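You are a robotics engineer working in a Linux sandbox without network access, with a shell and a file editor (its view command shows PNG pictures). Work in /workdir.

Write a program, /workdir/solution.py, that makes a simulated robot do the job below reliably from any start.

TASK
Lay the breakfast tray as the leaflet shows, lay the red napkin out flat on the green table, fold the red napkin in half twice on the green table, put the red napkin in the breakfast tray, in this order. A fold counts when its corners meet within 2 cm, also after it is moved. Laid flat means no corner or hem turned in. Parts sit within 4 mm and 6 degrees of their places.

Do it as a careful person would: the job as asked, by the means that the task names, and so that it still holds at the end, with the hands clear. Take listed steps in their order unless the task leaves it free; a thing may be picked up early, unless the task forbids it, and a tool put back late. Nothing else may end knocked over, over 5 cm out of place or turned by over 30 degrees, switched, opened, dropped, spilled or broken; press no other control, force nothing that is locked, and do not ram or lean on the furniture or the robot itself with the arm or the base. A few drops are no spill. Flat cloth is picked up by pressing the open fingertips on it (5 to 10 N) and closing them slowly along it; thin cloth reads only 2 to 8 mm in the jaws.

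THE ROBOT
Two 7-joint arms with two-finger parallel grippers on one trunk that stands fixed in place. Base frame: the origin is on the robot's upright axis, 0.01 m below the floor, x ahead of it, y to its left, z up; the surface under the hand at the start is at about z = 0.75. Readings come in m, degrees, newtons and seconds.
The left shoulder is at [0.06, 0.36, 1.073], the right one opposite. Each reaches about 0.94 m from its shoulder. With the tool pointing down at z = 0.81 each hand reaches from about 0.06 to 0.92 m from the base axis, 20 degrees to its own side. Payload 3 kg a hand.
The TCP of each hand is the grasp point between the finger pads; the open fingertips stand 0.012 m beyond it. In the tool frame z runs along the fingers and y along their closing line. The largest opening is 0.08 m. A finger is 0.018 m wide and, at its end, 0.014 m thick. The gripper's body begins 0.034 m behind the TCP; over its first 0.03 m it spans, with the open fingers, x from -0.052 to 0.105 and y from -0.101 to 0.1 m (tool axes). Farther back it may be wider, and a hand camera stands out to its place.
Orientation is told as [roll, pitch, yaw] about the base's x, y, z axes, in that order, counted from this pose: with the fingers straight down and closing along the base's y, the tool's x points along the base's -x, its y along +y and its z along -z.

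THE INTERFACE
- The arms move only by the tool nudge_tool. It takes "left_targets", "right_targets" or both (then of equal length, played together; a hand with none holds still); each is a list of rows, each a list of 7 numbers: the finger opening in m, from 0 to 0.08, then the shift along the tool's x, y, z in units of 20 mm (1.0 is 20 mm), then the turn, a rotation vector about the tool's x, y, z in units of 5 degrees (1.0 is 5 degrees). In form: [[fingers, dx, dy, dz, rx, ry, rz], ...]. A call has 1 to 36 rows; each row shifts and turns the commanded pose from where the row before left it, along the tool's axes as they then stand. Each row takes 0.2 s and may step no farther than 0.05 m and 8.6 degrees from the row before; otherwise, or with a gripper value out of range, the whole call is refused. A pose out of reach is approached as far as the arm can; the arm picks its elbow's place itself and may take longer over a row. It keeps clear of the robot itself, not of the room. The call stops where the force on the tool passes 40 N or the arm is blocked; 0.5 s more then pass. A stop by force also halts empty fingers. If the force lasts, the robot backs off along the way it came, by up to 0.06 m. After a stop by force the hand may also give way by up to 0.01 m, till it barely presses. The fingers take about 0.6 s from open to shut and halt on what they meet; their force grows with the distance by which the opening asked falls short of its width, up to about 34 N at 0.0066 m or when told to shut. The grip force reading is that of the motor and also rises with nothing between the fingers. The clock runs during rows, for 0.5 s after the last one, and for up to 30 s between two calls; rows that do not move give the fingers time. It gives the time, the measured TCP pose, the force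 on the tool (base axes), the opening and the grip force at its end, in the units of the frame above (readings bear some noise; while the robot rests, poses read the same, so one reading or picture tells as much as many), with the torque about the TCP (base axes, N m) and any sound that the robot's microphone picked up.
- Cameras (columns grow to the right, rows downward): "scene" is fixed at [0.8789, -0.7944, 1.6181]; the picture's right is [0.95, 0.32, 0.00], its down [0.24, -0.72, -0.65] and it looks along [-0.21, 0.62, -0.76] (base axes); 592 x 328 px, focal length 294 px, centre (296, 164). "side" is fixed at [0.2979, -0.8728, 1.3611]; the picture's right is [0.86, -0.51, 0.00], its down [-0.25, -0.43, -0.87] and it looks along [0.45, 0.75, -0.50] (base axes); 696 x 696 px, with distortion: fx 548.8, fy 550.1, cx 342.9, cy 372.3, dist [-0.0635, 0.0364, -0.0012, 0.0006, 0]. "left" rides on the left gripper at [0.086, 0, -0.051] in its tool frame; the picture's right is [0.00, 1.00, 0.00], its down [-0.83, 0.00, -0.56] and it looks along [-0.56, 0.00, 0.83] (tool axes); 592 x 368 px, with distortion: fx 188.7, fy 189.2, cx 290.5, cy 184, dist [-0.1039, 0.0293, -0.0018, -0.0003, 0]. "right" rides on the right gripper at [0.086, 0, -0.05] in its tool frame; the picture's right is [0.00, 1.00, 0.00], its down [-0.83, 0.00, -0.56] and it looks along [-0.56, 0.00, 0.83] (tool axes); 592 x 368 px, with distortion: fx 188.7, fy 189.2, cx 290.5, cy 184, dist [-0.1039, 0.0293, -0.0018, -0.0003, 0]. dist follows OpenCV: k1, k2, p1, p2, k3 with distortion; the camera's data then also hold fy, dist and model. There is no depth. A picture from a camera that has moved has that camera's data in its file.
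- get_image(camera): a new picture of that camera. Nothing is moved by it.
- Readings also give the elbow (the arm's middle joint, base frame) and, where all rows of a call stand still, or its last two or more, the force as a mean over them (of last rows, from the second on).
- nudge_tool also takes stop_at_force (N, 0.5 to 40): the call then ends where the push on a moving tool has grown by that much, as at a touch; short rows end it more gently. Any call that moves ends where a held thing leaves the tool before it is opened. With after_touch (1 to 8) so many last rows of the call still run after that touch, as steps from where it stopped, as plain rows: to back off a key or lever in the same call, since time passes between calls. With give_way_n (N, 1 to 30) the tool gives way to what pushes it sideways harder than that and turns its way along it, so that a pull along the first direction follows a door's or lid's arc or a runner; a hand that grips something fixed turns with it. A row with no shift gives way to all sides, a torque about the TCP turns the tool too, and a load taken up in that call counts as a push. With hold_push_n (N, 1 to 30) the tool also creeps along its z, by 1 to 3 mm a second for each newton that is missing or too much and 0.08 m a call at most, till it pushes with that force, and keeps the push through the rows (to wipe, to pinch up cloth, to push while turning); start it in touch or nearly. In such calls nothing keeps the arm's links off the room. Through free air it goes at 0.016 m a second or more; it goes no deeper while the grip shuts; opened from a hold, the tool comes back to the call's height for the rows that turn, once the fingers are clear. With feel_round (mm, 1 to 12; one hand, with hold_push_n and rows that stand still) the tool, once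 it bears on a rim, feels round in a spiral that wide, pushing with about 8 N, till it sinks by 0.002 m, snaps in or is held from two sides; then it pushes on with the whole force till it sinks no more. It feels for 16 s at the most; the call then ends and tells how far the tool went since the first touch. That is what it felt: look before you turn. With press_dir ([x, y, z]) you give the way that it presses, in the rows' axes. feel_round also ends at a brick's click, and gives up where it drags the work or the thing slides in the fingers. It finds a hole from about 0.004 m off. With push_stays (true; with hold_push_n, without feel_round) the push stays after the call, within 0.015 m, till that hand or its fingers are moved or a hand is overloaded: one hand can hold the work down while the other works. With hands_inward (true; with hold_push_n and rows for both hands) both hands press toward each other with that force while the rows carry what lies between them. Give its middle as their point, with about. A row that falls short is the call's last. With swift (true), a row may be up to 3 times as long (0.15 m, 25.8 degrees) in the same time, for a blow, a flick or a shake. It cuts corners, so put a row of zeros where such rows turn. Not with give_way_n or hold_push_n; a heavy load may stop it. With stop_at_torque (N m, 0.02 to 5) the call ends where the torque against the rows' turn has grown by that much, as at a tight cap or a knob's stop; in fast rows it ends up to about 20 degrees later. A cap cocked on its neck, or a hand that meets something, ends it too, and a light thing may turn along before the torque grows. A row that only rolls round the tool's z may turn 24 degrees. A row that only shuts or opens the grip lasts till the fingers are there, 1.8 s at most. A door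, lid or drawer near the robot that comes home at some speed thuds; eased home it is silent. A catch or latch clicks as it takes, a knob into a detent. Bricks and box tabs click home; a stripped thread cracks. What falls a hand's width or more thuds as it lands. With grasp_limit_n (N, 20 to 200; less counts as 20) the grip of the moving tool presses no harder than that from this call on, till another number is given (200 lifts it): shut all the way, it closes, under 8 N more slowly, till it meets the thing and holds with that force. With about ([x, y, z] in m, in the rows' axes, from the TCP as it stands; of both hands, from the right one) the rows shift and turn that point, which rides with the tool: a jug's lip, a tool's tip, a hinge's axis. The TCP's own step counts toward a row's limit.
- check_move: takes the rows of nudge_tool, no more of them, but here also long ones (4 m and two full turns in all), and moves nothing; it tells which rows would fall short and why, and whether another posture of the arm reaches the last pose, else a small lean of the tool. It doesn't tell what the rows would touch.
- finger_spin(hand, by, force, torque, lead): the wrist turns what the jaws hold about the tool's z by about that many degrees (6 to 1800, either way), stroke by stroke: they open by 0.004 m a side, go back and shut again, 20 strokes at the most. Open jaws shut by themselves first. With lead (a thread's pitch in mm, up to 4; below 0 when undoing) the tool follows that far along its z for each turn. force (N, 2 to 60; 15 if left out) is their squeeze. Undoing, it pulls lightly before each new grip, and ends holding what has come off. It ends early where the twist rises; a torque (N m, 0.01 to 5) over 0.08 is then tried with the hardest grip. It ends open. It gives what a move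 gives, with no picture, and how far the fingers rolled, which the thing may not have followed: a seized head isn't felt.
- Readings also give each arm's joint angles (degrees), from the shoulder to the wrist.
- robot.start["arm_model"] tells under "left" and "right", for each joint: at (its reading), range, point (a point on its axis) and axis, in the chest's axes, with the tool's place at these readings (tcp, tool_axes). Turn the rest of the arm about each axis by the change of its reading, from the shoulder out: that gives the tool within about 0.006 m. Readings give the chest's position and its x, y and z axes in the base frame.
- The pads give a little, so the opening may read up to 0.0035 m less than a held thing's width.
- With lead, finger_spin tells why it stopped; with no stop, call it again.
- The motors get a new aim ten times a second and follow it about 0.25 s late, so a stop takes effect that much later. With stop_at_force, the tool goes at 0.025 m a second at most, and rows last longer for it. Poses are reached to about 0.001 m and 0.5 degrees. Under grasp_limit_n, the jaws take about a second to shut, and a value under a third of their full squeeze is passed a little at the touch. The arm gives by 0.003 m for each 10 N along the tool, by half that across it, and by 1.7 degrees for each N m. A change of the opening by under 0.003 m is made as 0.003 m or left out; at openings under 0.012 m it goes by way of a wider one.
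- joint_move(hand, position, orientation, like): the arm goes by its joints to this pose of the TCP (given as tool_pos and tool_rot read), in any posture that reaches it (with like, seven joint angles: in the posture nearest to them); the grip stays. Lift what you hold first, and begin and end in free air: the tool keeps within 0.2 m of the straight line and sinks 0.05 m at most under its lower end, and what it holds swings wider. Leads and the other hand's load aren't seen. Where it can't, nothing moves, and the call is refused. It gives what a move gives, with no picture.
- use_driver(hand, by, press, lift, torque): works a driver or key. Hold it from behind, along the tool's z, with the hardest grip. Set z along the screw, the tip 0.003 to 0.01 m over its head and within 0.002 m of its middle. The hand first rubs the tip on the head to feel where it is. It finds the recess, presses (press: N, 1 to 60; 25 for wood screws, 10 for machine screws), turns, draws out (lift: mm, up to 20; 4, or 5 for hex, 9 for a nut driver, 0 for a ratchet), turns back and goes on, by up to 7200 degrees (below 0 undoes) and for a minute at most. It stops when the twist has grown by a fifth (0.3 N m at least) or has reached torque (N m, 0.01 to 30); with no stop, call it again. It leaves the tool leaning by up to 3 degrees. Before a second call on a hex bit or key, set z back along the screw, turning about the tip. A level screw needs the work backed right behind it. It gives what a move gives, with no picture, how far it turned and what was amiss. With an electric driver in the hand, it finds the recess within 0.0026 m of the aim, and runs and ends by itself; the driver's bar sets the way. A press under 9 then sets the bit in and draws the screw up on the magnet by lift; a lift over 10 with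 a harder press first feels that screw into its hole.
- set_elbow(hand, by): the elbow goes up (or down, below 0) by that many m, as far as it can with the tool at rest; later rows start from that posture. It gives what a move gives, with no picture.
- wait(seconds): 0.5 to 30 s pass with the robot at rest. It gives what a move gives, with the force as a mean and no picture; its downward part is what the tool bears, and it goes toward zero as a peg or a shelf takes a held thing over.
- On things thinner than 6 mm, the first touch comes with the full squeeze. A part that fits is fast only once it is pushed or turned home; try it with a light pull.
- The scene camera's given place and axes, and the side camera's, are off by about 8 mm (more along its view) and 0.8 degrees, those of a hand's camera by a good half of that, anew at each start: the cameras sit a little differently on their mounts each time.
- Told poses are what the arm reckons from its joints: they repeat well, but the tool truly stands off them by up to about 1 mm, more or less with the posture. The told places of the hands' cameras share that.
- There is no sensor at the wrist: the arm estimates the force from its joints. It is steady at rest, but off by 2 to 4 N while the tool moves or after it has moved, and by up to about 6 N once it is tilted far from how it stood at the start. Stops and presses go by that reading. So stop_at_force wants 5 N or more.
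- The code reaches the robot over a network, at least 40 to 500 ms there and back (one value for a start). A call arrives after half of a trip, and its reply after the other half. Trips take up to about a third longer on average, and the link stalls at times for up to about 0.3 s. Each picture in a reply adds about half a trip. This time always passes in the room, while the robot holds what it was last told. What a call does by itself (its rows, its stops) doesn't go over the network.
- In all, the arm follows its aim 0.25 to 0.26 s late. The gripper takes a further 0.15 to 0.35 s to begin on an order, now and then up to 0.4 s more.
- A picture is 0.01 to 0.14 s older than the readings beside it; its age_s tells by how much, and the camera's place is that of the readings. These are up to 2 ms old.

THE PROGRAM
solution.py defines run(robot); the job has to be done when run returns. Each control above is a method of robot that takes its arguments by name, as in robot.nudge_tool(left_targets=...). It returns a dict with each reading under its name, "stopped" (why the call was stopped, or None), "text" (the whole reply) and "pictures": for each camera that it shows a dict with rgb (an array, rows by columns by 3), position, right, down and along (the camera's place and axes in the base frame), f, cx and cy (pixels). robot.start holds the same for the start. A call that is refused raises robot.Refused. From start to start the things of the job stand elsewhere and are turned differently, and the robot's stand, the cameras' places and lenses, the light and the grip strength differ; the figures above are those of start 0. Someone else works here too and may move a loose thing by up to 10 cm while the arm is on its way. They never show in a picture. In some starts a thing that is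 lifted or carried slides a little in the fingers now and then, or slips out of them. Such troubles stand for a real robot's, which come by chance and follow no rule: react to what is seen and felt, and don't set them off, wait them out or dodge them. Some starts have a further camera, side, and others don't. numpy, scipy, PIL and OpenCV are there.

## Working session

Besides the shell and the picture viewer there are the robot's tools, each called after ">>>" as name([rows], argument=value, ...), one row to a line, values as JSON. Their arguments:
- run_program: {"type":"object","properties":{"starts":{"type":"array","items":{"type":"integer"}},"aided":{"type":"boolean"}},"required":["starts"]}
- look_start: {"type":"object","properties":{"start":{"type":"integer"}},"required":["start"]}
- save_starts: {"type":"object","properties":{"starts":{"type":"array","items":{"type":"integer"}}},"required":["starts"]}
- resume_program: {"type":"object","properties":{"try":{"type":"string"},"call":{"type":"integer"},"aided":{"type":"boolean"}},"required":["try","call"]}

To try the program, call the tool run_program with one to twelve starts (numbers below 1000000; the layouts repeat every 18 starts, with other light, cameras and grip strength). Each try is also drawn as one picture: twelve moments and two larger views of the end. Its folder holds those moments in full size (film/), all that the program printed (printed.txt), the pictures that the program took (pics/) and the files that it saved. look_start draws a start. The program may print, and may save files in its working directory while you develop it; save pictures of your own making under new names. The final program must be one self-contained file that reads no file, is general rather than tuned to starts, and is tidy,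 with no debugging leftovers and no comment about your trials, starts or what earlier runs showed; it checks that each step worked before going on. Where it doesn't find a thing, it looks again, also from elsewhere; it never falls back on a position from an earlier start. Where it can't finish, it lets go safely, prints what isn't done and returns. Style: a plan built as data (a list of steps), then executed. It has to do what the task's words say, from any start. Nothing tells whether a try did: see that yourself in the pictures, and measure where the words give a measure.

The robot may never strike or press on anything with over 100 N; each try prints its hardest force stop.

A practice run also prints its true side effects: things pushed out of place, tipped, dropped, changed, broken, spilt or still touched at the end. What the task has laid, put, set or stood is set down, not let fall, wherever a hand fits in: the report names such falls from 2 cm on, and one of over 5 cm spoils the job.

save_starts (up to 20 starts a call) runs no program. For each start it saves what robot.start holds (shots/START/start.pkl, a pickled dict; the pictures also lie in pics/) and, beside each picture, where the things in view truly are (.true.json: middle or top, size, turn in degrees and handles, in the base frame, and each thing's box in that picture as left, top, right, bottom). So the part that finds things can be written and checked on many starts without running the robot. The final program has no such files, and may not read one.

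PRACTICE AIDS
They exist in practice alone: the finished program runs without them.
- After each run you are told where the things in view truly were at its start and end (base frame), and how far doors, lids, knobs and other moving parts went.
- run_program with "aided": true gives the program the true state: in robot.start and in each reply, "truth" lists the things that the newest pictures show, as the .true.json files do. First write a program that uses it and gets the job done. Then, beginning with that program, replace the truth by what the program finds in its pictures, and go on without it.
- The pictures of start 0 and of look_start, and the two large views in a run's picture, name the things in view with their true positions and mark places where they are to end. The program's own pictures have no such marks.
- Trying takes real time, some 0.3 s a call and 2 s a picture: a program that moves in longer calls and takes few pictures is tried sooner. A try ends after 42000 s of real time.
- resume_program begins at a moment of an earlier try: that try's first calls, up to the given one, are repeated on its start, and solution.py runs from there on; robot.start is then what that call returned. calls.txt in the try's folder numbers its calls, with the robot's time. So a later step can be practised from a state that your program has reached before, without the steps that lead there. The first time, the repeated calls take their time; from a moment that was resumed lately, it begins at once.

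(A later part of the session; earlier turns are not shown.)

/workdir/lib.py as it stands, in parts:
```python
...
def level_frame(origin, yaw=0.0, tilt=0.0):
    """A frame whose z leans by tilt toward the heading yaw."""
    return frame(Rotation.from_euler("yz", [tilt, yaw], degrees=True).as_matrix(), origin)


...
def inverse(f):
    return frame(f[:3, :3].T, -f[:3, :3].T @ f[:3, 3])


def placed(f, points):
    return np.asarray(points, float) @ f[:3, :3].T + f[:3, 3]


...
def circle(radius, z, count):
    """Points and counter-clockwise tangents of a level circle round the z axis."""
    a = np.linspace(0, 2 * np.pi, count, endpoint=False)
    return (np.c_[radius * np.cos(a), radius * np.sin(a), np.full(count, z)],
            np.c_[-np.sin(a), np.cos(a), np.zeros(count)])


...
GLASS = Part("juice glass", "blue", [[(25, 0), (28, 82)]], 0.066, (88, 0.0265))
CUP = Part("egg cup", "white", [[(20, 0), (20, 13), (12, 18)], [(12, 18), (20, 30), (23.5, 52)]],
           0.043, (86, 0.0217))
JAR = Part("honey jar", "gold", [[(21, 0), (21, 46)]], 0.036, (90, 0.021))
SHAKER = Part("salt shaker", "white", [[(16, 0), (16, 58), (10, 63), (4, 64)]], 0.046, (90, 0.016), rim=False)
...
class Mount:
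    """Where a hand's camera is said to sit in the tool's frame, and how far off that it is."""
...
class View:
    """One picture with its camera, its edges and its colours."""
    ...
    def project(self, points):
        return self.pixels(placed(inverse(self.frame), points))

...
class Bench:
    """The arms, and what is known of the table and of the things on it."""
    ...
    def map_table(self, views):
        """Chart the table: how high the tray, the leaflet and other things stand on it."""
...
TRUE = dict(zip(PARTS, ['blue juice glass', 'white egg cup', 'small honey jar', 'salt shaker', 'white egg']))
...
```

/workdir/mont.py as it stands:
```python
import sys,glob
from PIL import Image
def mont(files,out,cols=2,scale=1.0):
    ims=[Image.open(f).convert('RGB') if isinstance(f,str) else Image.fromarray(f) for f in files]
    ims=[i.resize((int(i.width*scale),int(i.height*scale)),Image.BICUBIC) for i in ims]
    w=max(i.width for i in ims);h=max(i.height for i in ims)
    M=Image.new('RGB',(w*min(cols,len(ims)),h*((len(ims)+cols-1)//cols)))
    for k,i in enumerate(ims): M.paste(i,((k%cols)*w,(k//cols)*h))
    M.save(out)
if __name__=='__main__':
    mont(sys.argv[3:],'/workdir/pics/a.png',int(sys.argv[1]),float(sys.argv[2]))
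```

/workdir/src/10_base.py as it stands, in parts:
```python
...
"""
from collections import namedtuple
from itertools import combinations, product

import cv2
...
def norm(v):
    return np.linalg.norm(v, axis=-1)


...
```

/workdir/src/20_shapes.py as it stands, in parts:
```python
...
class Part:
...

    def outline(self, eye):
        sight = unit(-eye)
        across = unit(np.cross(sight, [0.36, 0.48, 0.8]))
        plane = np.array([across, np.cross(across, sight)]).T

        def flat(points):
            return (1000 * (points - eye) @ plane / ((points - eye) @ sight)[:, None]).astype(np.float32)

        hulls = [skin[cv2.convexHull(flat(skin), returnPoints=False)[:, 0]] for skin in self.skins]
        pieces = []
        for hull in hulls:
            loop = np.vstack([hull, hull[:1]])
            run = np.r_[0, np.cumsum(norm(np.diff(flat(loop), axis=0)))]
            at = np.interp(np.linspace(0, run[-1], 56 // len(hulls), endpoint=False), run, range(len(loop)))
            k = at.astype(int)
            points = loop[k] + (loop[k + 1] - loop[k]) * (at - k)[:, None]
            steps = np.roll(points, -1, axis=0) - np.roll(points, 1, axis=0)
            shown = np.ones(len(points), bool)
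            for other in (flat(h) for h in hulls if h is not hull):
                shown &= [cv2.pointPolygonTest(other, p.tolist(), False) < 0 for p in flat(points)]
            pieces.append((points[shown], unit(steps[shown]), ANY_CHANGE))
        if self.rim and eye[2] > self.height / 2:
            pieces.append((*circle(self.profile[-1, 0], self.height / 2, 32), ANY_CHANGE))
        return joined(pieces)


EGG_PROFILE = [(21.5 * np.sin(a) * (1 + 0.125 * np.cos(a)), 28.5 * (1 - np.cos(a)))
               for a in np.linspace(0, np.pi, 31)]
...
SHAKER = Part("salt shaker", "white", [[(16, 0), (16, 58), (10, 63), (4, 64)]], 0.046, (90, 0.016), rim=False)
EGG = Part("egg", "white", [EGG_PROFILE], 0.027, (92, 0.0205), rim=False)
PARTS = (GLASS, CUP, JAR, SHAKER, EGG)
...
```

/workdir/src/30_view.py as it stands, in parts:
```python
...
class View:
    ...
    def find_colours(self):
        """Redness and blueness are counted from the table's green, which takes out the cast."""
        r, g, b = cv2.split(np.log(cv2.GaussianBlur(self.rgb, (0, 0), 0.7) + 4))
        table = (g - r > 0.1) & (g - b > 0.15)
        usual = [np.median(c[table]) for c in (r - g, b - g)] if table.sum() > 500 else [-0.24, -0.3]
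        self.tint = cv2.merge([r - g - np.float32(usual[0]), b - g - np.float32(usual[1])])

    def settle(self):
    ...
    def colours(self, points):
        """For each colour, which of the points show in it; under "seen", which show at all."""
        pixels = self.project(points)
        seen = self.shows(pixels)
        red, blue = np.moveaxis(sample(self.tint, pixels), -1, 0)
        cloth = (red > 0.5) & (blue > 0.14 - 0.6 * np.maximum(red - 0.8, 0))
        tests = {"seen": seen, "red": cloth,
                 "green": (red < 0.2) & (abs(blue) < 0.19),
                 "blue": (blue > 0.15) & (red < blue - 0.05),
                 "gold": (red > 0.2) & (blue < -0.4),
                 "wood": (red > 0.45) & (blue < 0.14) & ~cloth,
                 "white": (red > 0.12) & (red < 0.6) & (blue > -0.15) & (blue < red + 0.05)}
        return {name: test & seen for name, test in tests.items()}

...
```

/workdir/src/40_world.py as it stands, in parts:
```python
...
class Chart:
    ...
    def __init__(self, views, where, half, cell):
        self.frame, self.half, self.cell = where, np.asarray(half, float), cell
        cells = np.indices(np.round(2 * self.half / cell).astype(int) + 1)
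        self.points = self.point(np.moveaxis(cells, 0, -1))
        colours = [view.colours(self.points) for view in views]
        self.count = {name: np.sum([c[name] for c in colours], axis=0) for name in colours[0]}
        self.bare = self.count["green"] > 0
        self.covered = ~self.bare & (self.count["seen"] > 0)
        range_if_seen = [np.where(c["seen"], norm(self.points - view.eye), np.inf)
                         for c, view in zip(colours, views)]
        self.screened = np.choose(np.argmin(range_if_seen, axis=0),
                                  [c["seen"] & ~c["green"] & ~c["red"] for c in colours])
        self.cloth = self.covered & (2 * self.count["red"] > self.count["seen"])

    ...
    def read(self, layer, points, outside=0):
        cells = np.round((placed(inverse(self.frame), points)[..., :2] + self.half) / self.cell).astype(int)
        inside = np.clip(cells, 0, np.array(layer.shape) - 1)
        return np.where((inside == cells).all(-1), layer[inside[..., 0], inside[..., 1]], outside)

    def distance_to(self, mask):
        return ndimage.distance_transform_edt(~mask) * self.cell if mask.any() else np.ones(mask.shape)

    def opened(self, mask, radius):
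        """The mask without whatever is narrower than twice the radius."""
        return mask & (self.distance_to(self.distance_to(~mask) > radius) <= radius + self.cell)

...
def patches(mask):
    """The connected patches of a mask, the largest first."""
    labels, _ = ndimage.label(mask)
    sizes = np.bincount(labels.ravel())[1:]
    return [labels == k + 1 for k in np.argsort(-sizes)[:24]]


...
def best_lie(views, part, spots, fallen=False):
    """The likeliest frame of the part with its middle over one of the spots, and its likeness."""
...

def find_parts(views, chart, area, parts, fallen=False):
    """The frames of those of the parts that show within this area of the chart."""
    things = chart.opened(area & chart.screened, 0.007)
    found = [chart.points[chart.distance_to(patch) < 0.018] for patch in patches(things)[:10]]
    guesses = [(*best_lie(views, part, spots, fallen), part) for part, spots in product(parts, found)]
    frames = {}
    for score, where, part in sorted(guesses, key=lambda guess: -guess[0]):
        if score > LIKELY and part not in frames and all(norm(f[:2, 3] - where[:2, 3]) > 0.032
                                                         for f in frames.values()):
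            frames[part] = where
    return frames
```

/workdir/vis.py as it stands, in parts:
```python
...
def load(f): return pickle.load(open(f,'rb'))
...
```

```bash
cd /workdir && head -30 runs/008_start0/calls.txt | cut -c1-150; cat > rv.py <<'EOF'
"""load a run's pictures as Views: R=Run(folder); R.view(n) with n the spy's call number"""
import pickle,glob,os,numpy as np,cv2
from PIL import Image
import lib
from lib import *
from mont import mont
class Run:
    def __init__(s,d):
        s.d=d; s.D=D=pickle.load(open(d+'/data.pkl','rb'))
        files=sorted([f for f in glob.glob(d+'/pics/*.png') if not os.path.basename(f).startswith('000_')],key=lambda f:int(os.path.basename(f).split('_')[0]))
        ks=sorted(D['pics']); files=files[-len(ks):]
        s.file=dict(zip(ks,files)); s.pics=D['pics']
        s.mount={}
        for h,(t,e) in D['mount'].items(): s.mount[h]=Mount(t); s.mount[h].error=e
        s.table,s.half,s.tray=D['table'],D['half'],D['tray']
    def view(s,n):
        p=dict(s.pics[n]); c=p['cam']; assert c in s.file[n],(c,s.file[n])
        p['rgb']=np.array(Image.open(s.file[n]).convert('RGB'))
        return View(p,s.mount.get(c),float(np.clip(p['read'].get(c+'_finger_gap',.08),0,.08)))
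    def truth(s,n): return s.pics[n]['truth']
    def true(s,n,part):
        t=s.truth(n).get(TRUE[part]); return None if t is None else level_frame(t['centre'],t['yaw']-90,t['tilt'])
def draw(v,items,centre=None,half=60,S=5):
    im=v.rgb.astype(np.uint8)
    if centre is None: x0=y0=0; 
    else:
        c=v.project(np.array(centre)); x0=int(np.clip(c[0]-half,0,im.shape[1]-2*half)); y0=int(np.clip(c[1]-half,0,im.shape[0]-2*half)); im=im[y0:y0+2*half,x0:x0+2*half]
    im=cv2.resize(im,None,fx=S,fy=S,interpolation=cv2.INTER_CUBIC)
    for it in items:
        if len(it)==3: shape,where,col=it; P=placed(where,shape(placed(inverse(where),v.eye)).points)
        else: P,col=it
        for p in v.project(np.array(P,float)): cv2.circle(im,(int((p[0]-x0+.5)*S),int((p[1]-y0+.5)*S)),2,col,-1)
    return im
EOF
cat > t1.py <<'EOF'
from rv import *
R=Run('runs/008_start0'); ims=[]
for n,p in ((62,GLASS),(130,JAR)):
    v=R.view(n); t=R.true(n,p); ims.append(draw(v,[(p.outline,t,(0,255,0))],t[:3,3],70,4))
R=Run('runs/008_start10')
for n,p in ((94,CUP),(231,SHAKER)):
    v=R.view(n); t=R.true(n,p); ims.append(draw(v,[(p.outline,t,(0,255,0))],t[:3,3],70,4))
mont(ims,'pics/a.png',2)
EOF
OMP_NUM_THREADS=1 python3 t1.py
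```

```text
1 1.2 s wait
2 1.6 s get_image
3 2.2 s get_image
4 2.8 s get_image
5 3.4 s get_image
6 3.9 s get_image
7 6.3 s nudge_tool
8 6.7 s get_image
9 7.2 s get_image
10 10.0 s nudge_tool
11 10.4 s get_image
12 13.8 s nudge_tool
13 14.2 s get_image
14 18.6 s nudge_tool
15 19.0 s get_image
16 19.6 s get_image
17 25.8 s nudge_tool
18 26.2 s get_image
19 26.7 s get_image
20 34.0 s nudge_tool
21 34.5 s get_image
22 35.0 s get_image
23 36.5 s nudge_tool
24 38.8 s nudge_tool
25 41.2 s nudge_tool
26 41.5 s get_image
27 46.2 s nudge_tool
28 46.6 s get_image
29 48.2 s nudge_tool
30 50.5 s nudge_tool
```

View /workdir/pics/a.png

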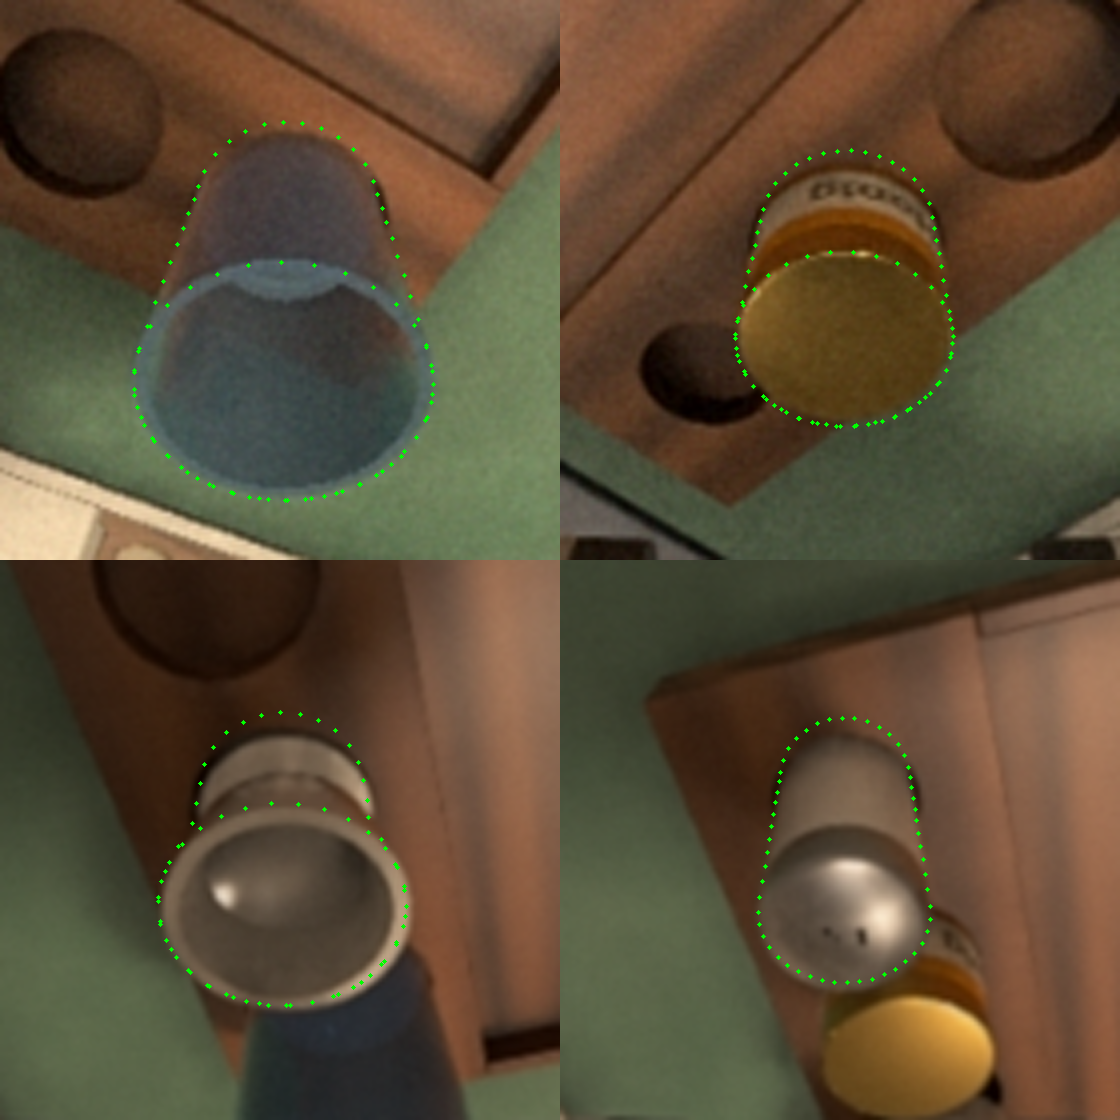

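```bash
cd /workdir && cat >> rv.py <<'EOF'
class FakeArms(Arms):
    def __init__(s):
        s.shoulder={'left':np.array([.06,.36,1.073]),'right':np.array([.06,-.36,1.073])}
def bench_of(R,views):
    b=Bench.__new__(Bench); b.arms=FakeArms(); b.table,b.table_half,b.tray=R.table,R.half,R.tray; b.parts={}; b.map_table(views); return b
def chart_pic(b):
    c=b.chart; im=np.zeros(c.bare.shape+(3,),np.uint8); im[c.bare]=(60,140,60); im[c.screened]+=np.uint8(70); im[c.cloth]=(200,40,40); im[b.on_tray]=(150,100,50); im[b.tall]=(60,60,255)
    return im[::-1,::-1].copy()
EOF
cat > t1.py <<'EOF'
from rv import *
R=Run('runs/008_start0'); V=[R.view(n) for n in (18,19)]; b=bench_of(R,V)
im=cv2.resize(chart_pic(b),None,fx=1.7,fy=1.7,interpolation=0)
print(b.table,b.table_half)
mont([v.rgb.astype(np.uint8) for v in V]+[im,'start0/pics/000_scene.png'],'pics/a.png',2)
EOF
OMP_NUM_THREADS=1 python3 t1.py
```

```text
[[ 0.9999 -0.0102  0.      0.7538]
 [ 0.0102  0.9999  0.      0.0268]
 [ 0.      0.      1.      0.7489]
 [ 0.      0.      0.      1.    ]] [0.3412 0.495 ]
```

View /workdir/pics/a.png

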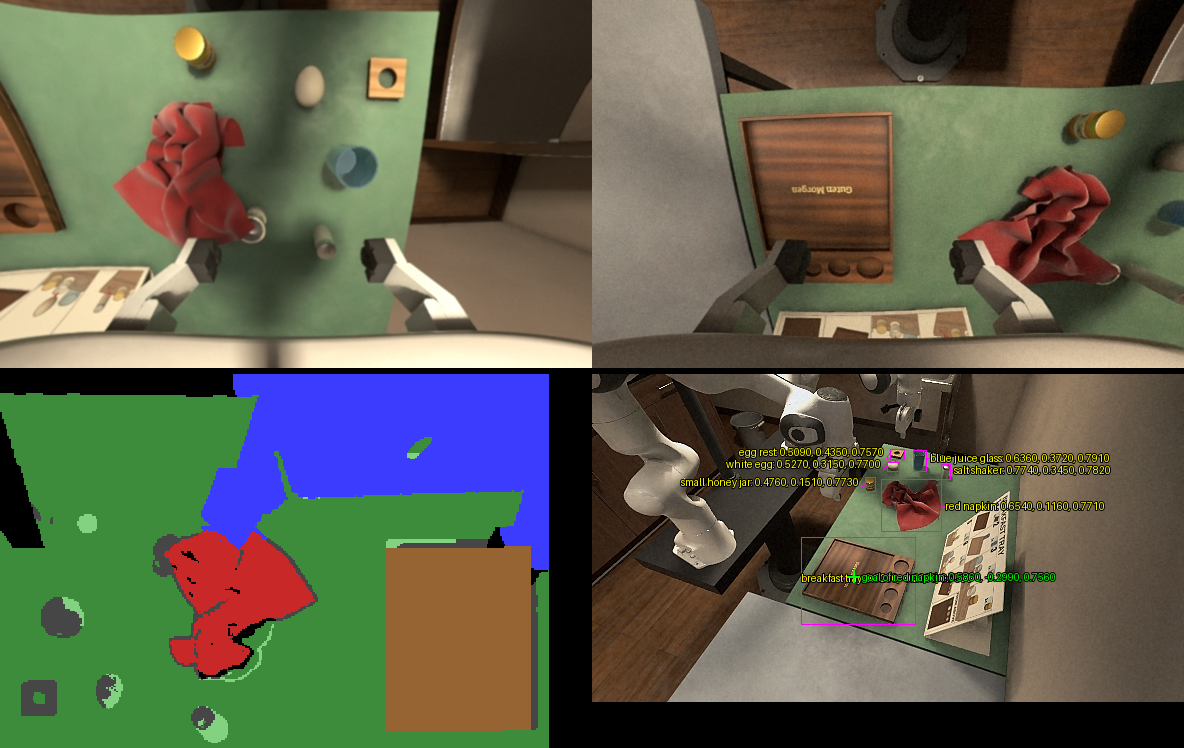

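```bash
cd /workdir && cat > t1.py <<'EOF'
from rv import *
R=Run('runs/008_start0'); v=R.view(18); t=R.true(18,SHAKER); c=v.project(t[:3,3]).astype(int)
np.set_printoptions(precision=2,linewidth=220)
sl=np.s_[c[1]-18:c[1]+19:4,c[0]-14:c[0]+15:3]
print(v.tint[sl][...,0]);print(v.tint[sl][...,1])
e=np.hypot(norm(v.slopes[0]),norm(v.slopes[1]))
ims=[draw(v,[],t[:3,3],40,4),np.dstack([np.clip(e*2500,0,255)]*3).astype(np.uint8),np.dstack([np.clip(norm(v.tint)*800,0,255)]*3).astype(np.uint8)]
v=R.view(19); e=np.hypot(norm(v.slopes[0]),norm(v.slopes[1]));ims.append(np.dstack([np.clip(norm(v.tint)*800,0,255)]*3).astype(np.uint8))
mont(ims,'pics/a.png',2)
EOF
OMP_NUM_THREADS=1 python3 t1.py
```

```text
[[ 0.02  0.01  0.02  0.03  0.03  0.03 -0.01 -0.01 -0.02 -0.02]
 [ 0.03  0.02  0.07  0.16  0.19  0.18  0.11  0.01 -0.01 -0.01]
 [ 0.02  0.04  0.14  0.18  0.19  0.19  0.16  0.08 -0.   -0.  ]
 [ 0.01  0.03  0.12  0.17  0.18  0.19  0.17  0.12  0.03  0.01]
 [ 0.02  0.02  0.09  0.16  0.15  0.11  0.09  0.09  0.06  0.01]
 [ 0.02  0.03  0.09  0.12  0.09  0.14  0.16  0.13  0.07  0.01]
 [ 0.04  0.03  0.06  0.19  0.26  0.26  0.27  0.3   0.28  0.11]
 [ 0.03  0.02  0.07  0.23  0.28  0.28  0.3   0.31  0.29  0.17]
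 [ 0.02  0.03  0.05  0.18  0.28  0.29  0.28  0.27  0.23  0.07]
 [ 0.02  0.02  0.01  0.02  0.08  0.12  0.13  0.1   0.04  0.  ]]
[[ 0.03  0.02  0.03  0.03  0.03  0.03  0.01  0.01 -0.   -0.  ]
 [ 0.02  0.01  0.04  0.07  0.08  0.07  0.04  0.02  0.01  0.  ]
 [-0.    0.01  0.05  0.08  0.07  0.06  0.05  0.03  0.01  0.01]
 [-0.   -0.01  0.04  0.07  0.07  0.05  0.04  0.03  0.01  0.01]
 [ 0.01 -0.03  0.03  0.07  0.06  0.04  0.03  0.03  0.02  0.  ]
 [-0.   -0.03  0.01  0.05  0.03  0.06  0.08  0.03  0.03  0.02]
 [-0.   -0.03 -0.03  0.06  0.14  0.16  0.12  0.07  0.05  0.01]
 [-0.04 -0.03 -0.02  0.09  0.12  0.12  0.1   0.07  0.09  0.05]
 [-0.02 -0.04 -0.03  0.03  0.11  0.1   0.1   0.09  0.08  0.03]
 [-0.01 -0.02 -0.   -0.01  0.02  0.04  0.05  0.03  0.03  0.02]]
```

View /workdir/pics/a.png

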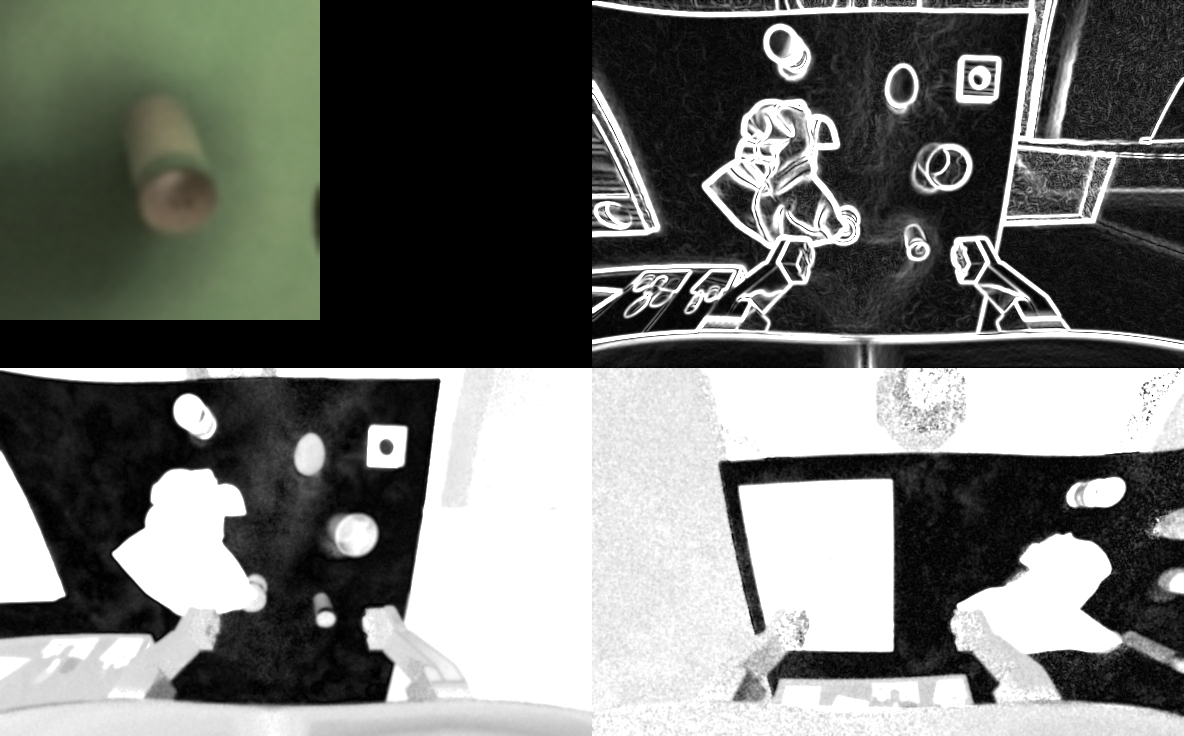

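```bash
cd /workdir && grep -n -A14 "locate ('egg'," runs/008_start3/log.txt | cut -c1-230 | head -24; python3 - <<'EOF'
import pickle
D=pickle.load(open('/workdir/runs/008_start3/data.pkl','rb'))
k=max(D['pics']); 
for t in D['pics'][k]['truth'].values(): print(str(t)[:420])
EOF
```

```text
35:[102 189s] locate ('egg', ['juice', 'egg c', 'honey', 'salt ', 'egg'], '[592.3 224.3 764.8] tilt 92.0@106', '[591. 225. 765.] tilt 92.0@103')
36-[102 189s] plan_transfer ('left', 8.2, [0.593, 0.223, 0.765, 0.0, -2.0, -73.68], [0.358, -0.093, 0.765, 0.0, -2.0, -60.0], 'relay')
37-[107 202s] touch (False, [-1.3, 1.2, -1.0], [0.5, 0.4, 0.2])
38-[109 204s] pick_up ('[ 0.4  0.2 -0.7] tilt 89.9@0', '[ 1.  -0.3 -1.1] tilt 89.8@0', 0.0409)
39-[111 208s] check_hold ('same', '[ 0.6  0.9 -0.3] tilt 85.9@-0', 0.0409)
40-[113 212s] touch (True, [-0.9, 1.1, 6.0], [-0.8, 1.0, 1.2])
41-[115 216s] plan_transfer ('right', 6.8, [0.358, -0.093, 0.765, 0.0, 52.0, 120.0], [0.584, -0.372, 0.804, 0.0, -40.0, 62.457], 'direct')
42-[121 231s] touch (False, [-1.2, -0.3, -0.1], [0.2, -1.6, 0.5])
43-[123 233s] pick_up ('[-1.5 -0.  -1.2] tilt 140.0@-180', '[-1.2 -1.4 -1.6] tilt 140.0@-179', 0.0414)
44-[125 239s] check_hold ('same', '[-1.2 -1.3 -0.7] tilt 139.1@180', 0.0414)
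45-[127 244s] touch (True, [0.3, -0.6, 20.5], [-0.6, 0.2, 1.7])
46-[129 245s] check_hold ('same', '[-1.8 -0.3 -1.1] tilt 138.8@-180', 0.0414)
47-[131 250s] touch (True, [-0.6, 0.6, 20.6], [0.4, 1.6, 1.9])
48-[134 256s] touch (True, [0.6, -1.0, 20.8], [0.3, -0.2, 2.0])
49-[137 261s] touch (True, [-0.6, 0.2, 20.5], [0.9, 0.3, 0.7])
--
65:[179 333s] locate ('egg', ['juice', 'egg c', 'honey', 'salt ', 'egg'], '[ 618.2 -387.9  764.8] tilt 92.0@114', '[ 586. -371.  815.] tilt 4.0@60')
66-[179 333s] SETBACK in plan_transfer no hand can take the egg where it is
67-[180 337s] SETBACK in plan_transfer no hand can take the egg where it is
68-[181 338s] END real 336
{'name': 'blue juice glass', 'centre': [0.583, -0.312, 0.792], 'size': [0.056, 0.056, 0.082], 'yaw': -35.0, 'tilt': 0, 'foot_top_z': [0.751, 0.833]}
{'name': 'white egg cup', 'centre': [0.586, -0.371, 0.777], 'size': [0.047, 0.047, 0.052], 'yaw': -123.0, 'tilt': 0, 'foot_top_z': [0.751, 0.803]}
{'name': 'small honey jar', 'centre': [0.588, -0.426, 0.774], 'size': [0.042, 0.042, 0.046], 'yaw': 144.0, 'tilt': 0, 'foot_top_z': [0.751, 0.797]}
{'name': 'salt shaker', 'centre': [0.59, -0.479, 0.783], 'size': [0.032, 0.032, 0.064], 'yaw': 167.0, 'tilt': 0, 'foot_top_z': [0.751, 0.815]}
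{'name': 'white egg', 'centre': [0.586, -0.371, 0.815], 'size': [0.042, 0.04, 0.057], 'yaw': 150.0, 'tilt': 4, 'foot_top_z': [0.785, 0.846]}
{'name': 'red napkin', 'centre': [0.551, -0.111, 0.767], 'corners': [[0.456, -0.134, 0.755], [0.663, -0.205, 0.757], [0.678, -0.059, 0.745], [0.45, -0.039, 0.745]], 'top_z': 0.819, 'own_corners': [[0.526, 0.005, 0.765], [0.463, -0.12, 0.748], [0.529, -0.16, 0.769], [0.643, -0.103, 0.745]], 'lies_open': 0.26}
{'name': 'green table', 'top': [0.6, -0.063, 0.745], 'size': [0.96, 0.68], 'yaw': -87.0}
{'name': 'breakfast tray', 'top': [0.432, -0.397, 0.751], 'size': [0.236, 0.236], 'yaw': -87.0}
{'name': 'breakfast tray leaflet', 'centre': [0.792, -0.306, 0.877], 'size': [0.42, 0.193, 0.265], 'yaw': -89.0, 'tilt': 0, 'foot_top_z': [0.745, 1.01]}
{'name': 'breakfast tray', 'centre': [0.466, -0.396, 0.754], 'size': [0.248, 0.316, 0.018], 'yaw': -87.0, 'tilt': 0, 'foot_top_z': [0.745, 0.763]}
{'name': 'egg rest', 'centre': [0.331, 0.334, 0.752], 'size': [0.056, 0.056, 0.014], 'yaw': -87.0, 'tilt': 0, 'foot_top_z': [0.745, 0.759]}
{'name': 'egg boiler leaflet', 'centre': [0.678, 0.161, 0.542], 'size': [0.42, 0.193, 0.265], 'yaw': -87.0, 'tilt': 0, 'foot_top_z': [0.41, 0.675]}
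```

```bash
cd /workdir && python3 - <<'EOF'
import re
def sub(f,a,b):
    s=open(f).read(); assert s.count(a)==1,(f,a,s.count(a)); open(f,'w').write(s.replace(a,b))
sub('src/10_base.py',"from collections import namedtuple\n","from collections import namedtuple\nfrom copy import copy\n")
sub('src/20_shapes.py','''    def outline(self, eye):
''','''    def sunk(self, depth):
        """What shows of the part when it sits that deep in a hollow."""
        twin = copy(self)
        floor = [-1, -1, depth - self.height / 2]
        twin.skins, twin.skin = [np.maximum(skin, floor) for skin in self.skins], np.maximum(self.skin, floor)
        return twin

    def outline(self, eye):
''')
sub('src/20_shapes.py','[EGG_PROFILE], 0.027,','[EGG_PROFILE], 0.0335,')
sub('src/30_view.py','''        self.tint = cv2.merge([r - g - np.float32(usual[0]), b - g - np.float32(usual[1])])
''','''        red, blue = r - g - np.float32(usual[0]), b - g - np.float32(usual[1])
        levels = np.where((abs(red) < 0.2) & (abs(blue) < 0.19), 100 + 500 * red, 100).astype(np.uint8)
        self.tint = cv2.merge([red, blue, red - (cv2.medianBlur(levels, 61).astype(np.float32) - 100) / 500])
''')
sub('src/30_view.py','''        """Redness and blueness are counted from the table's green, which takes out the cast."""
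''','''        """Redness and blueness, counted from the table's usual green, and redness from its green nearby."""
''')
sub('src/30_view.py',"red, blue = np.moveaxis(","red, blue, redder = np.moveaxis(")
sub('src/30_view.py','''                 "blue": (blue''','''                 "foreign": ((redder > 0.09) | (abs(blue) > 0.19)) & ~cloth,
                 "blue": (blue''')
sub('src/30_view.py','"white": (red > 0.12)','"white": (redder > 0.09)')
sub('src/40_world.py','''        self.screened = np.choose(np.argmin(range_if_seen, axis=0),
                                  [c["seen"] & ~c["green"] & ~c["red"] for c in colours])
''','''        self.closest = {name: np.choose(np.argmin(range_if_seen, axis=0), [c[name] for c in colours])
                        for name in colours[0]}
''')
sub('src/40_world.py','''def find_parts(views, chart, area, parts, fallen=False):
    """The frames of those of the parts that show within this area of the chart."""
    things = chart.opened(area & chart.screened, 0.007)
    found = [chart.points[chart.distance_to(patch) < 0.018] for patch in patches(things)[:10]]
    guesses = [(*best_lie(views, part, spots, fallen), part) for part, spots in product(parts, found)]
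''','''def find_parts(views, places, parts, fallen=False):
    """The frames of those of the parts that show at these places, each a set of points of the ground."""
    guesses = [(*best_lie(views, part, spots, fallen), part) for part, spots in product(parts, places)]
''')
EOF
cat tv2.py; python3 - <<'EOF'
import pickle,glob
for f in sorted(glob.glob('/workdir/runs/005_start0/snap*.pkl')):
    d=pickle.load(open(f,'rb')); print(f, list(d)[:6])
EOF
```

```text
import lib
from lib import *
from vis import load,thing,glob,mont
import time,pickle
np.set_printoptions(precision=2,suppress=True,linewidth=170)
B=load('ba.pkl')
names=['blue juice glass', 'white egg cup', 'small honey jar', 'salt shaker', 'white egg']
lsa=lib.linear_sum_assignment
def spy(s):
    r=lsa(s);S=-s
    print('  score',S[r],'rival part',np.array([np.delete(S[:,k],i).max() for i,k in zip(*r)]),'rival blob',np.array([np.delete(S[i],k).max() for i,k in zip(*r)]));return r
lib.linear_sum_assignment=spy
def err(f,t):
    e=(f[:3,3]-t['centre'])*1e3
    return np.r_[e,wrapped(bearing(f[:3,2])-t['yaw']+90)].round(1) if t['tilt']>45 else e.round(1)
for s in (0,1,5,6,13,15):
    st=load(f'shots/{s}/start.pkl');M={};t0=time.time()
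    for h in HANDS: M[h]=Mount(inverse(tool_frame(np.r_[st[h+'_tool_pos'],st[h+'_tool_rot']]))@camera_frame(st['pictures'][h]))
    D=[load(f) for f in sorted(glob.glob(f'runs/005_start{s}/snap*'))]
    V=[View(d,M[d['cam']]) for d in D]
    S={h:View(st['pictures'][h],M[h]) for h in HANDS};t0=time.time()
    calibrate_on_pads([S['right'],V[0]]);calibrate_on_pads([S['left'],V[1]]);t1=time.time()
    sc=[1e3]*3+[1]*3
    e0=M['right'].error*sc
    tb,half=find_table(V[:2],0.745);ch=Chart(V[:2],tb,half-0.01,0.003);tray=find_tray(V[:2],ch);t2=time.time()
    tray=calibrate_on_tray([V[0],V[1],V[2],V[6]],tray);t3=time.time()
    print(s)
    for v in V:v.settle()
    tb,half=find_table(V[:2],tray[2,3]);ch=Chart(V[:2],tb,half,0.003)
    P=find_parts(V[:2],ch,np.ones_like(ch.bare),PARTS);t4=time.time()
    print('  ',*[err(P[p],thing(D[1]['truth'],n)) if p in P else None for p,n in zip(PARTS,names)])
    out=[]
    for i in range(6):
        p=PARTS[min(i,4)];t=thing(D[9+i]['truth'],names[min(i,4)])
        sco,f=best_lie([V[9+i]],p,at_height(t['centre'],tray[2,3])+square_of_shifts(0.01,0.0015)+[.002,.003,0]);out+=[round(sco,2),err(f,t)]
    print('  ',*out)
/workdir/runs/005_start0/snap_001_right_survey.pkl ['position', 'right', 'down', 'along', 'f', 'cx']
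/workdir/runs/005_start0/snap_002_left_survey.pkl ['position', 'right', 'down', 'along', 'f', 'cx']
/workdir/runs/005_start0/snap_003_right_tray.pkl ['position', 'right', 'down', 'along', 'f', 'cx']
/workdir/runs/005_start0/snap_004_left_survey.pkl ['position', 'right', 'down', 'along', 'f', 'cx']
/workdir/runs/005_start0/snap_005_right_tray.pkl ['position', 'right', 'down', 'along', 'f', 'cx']
/workdir/runs/005_start0/snap_006_left_survey.pkl ['position', 'right', 'down', 'along', 'f', 'cx']
/workdir/runs/005_start0/snap_007_right_tray.pkl ['position', 'right', 'down', 'along', 'f', 'cx']
/workdir/runs/005_start0/snap_008_right_tray.pkl ['position', 'right', 'down', 'along', 'f', 'cx']
/workdir/runs/005_start0/snap_009_right_tray.pkl ['position', 'right', 'down', 'along', 'f', 'cx']
/workdir/runs/005_start0/snap_010_left_part0.pkl ['position', 'right', 'down', 'along', 'f', 'cx']
/workdir/runs/005_start0/snap_011_left_part1.pkl ['position', 'right', 'down', 'along', 'f', 'cx']
/workdir/runs/005_start0/snap_012_left_part2.pkl ['position', 'right', 'down', 'along', 'f', 'cx']
/workdir/runs/005_start0/snap_013_left_part3.pkl ['position', 'right', 'down', 'along', 'f', 'cx']
/workdir/runs/005_start0/snap_014_left_part4.pkl ['position', 'right', 'down', 'along', 'f', 'cx']
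/workdir/runs/005_start0/snap_015_left_part4.pkl ['position', 'right', 'down', 'along', 'f', 'cx']
```

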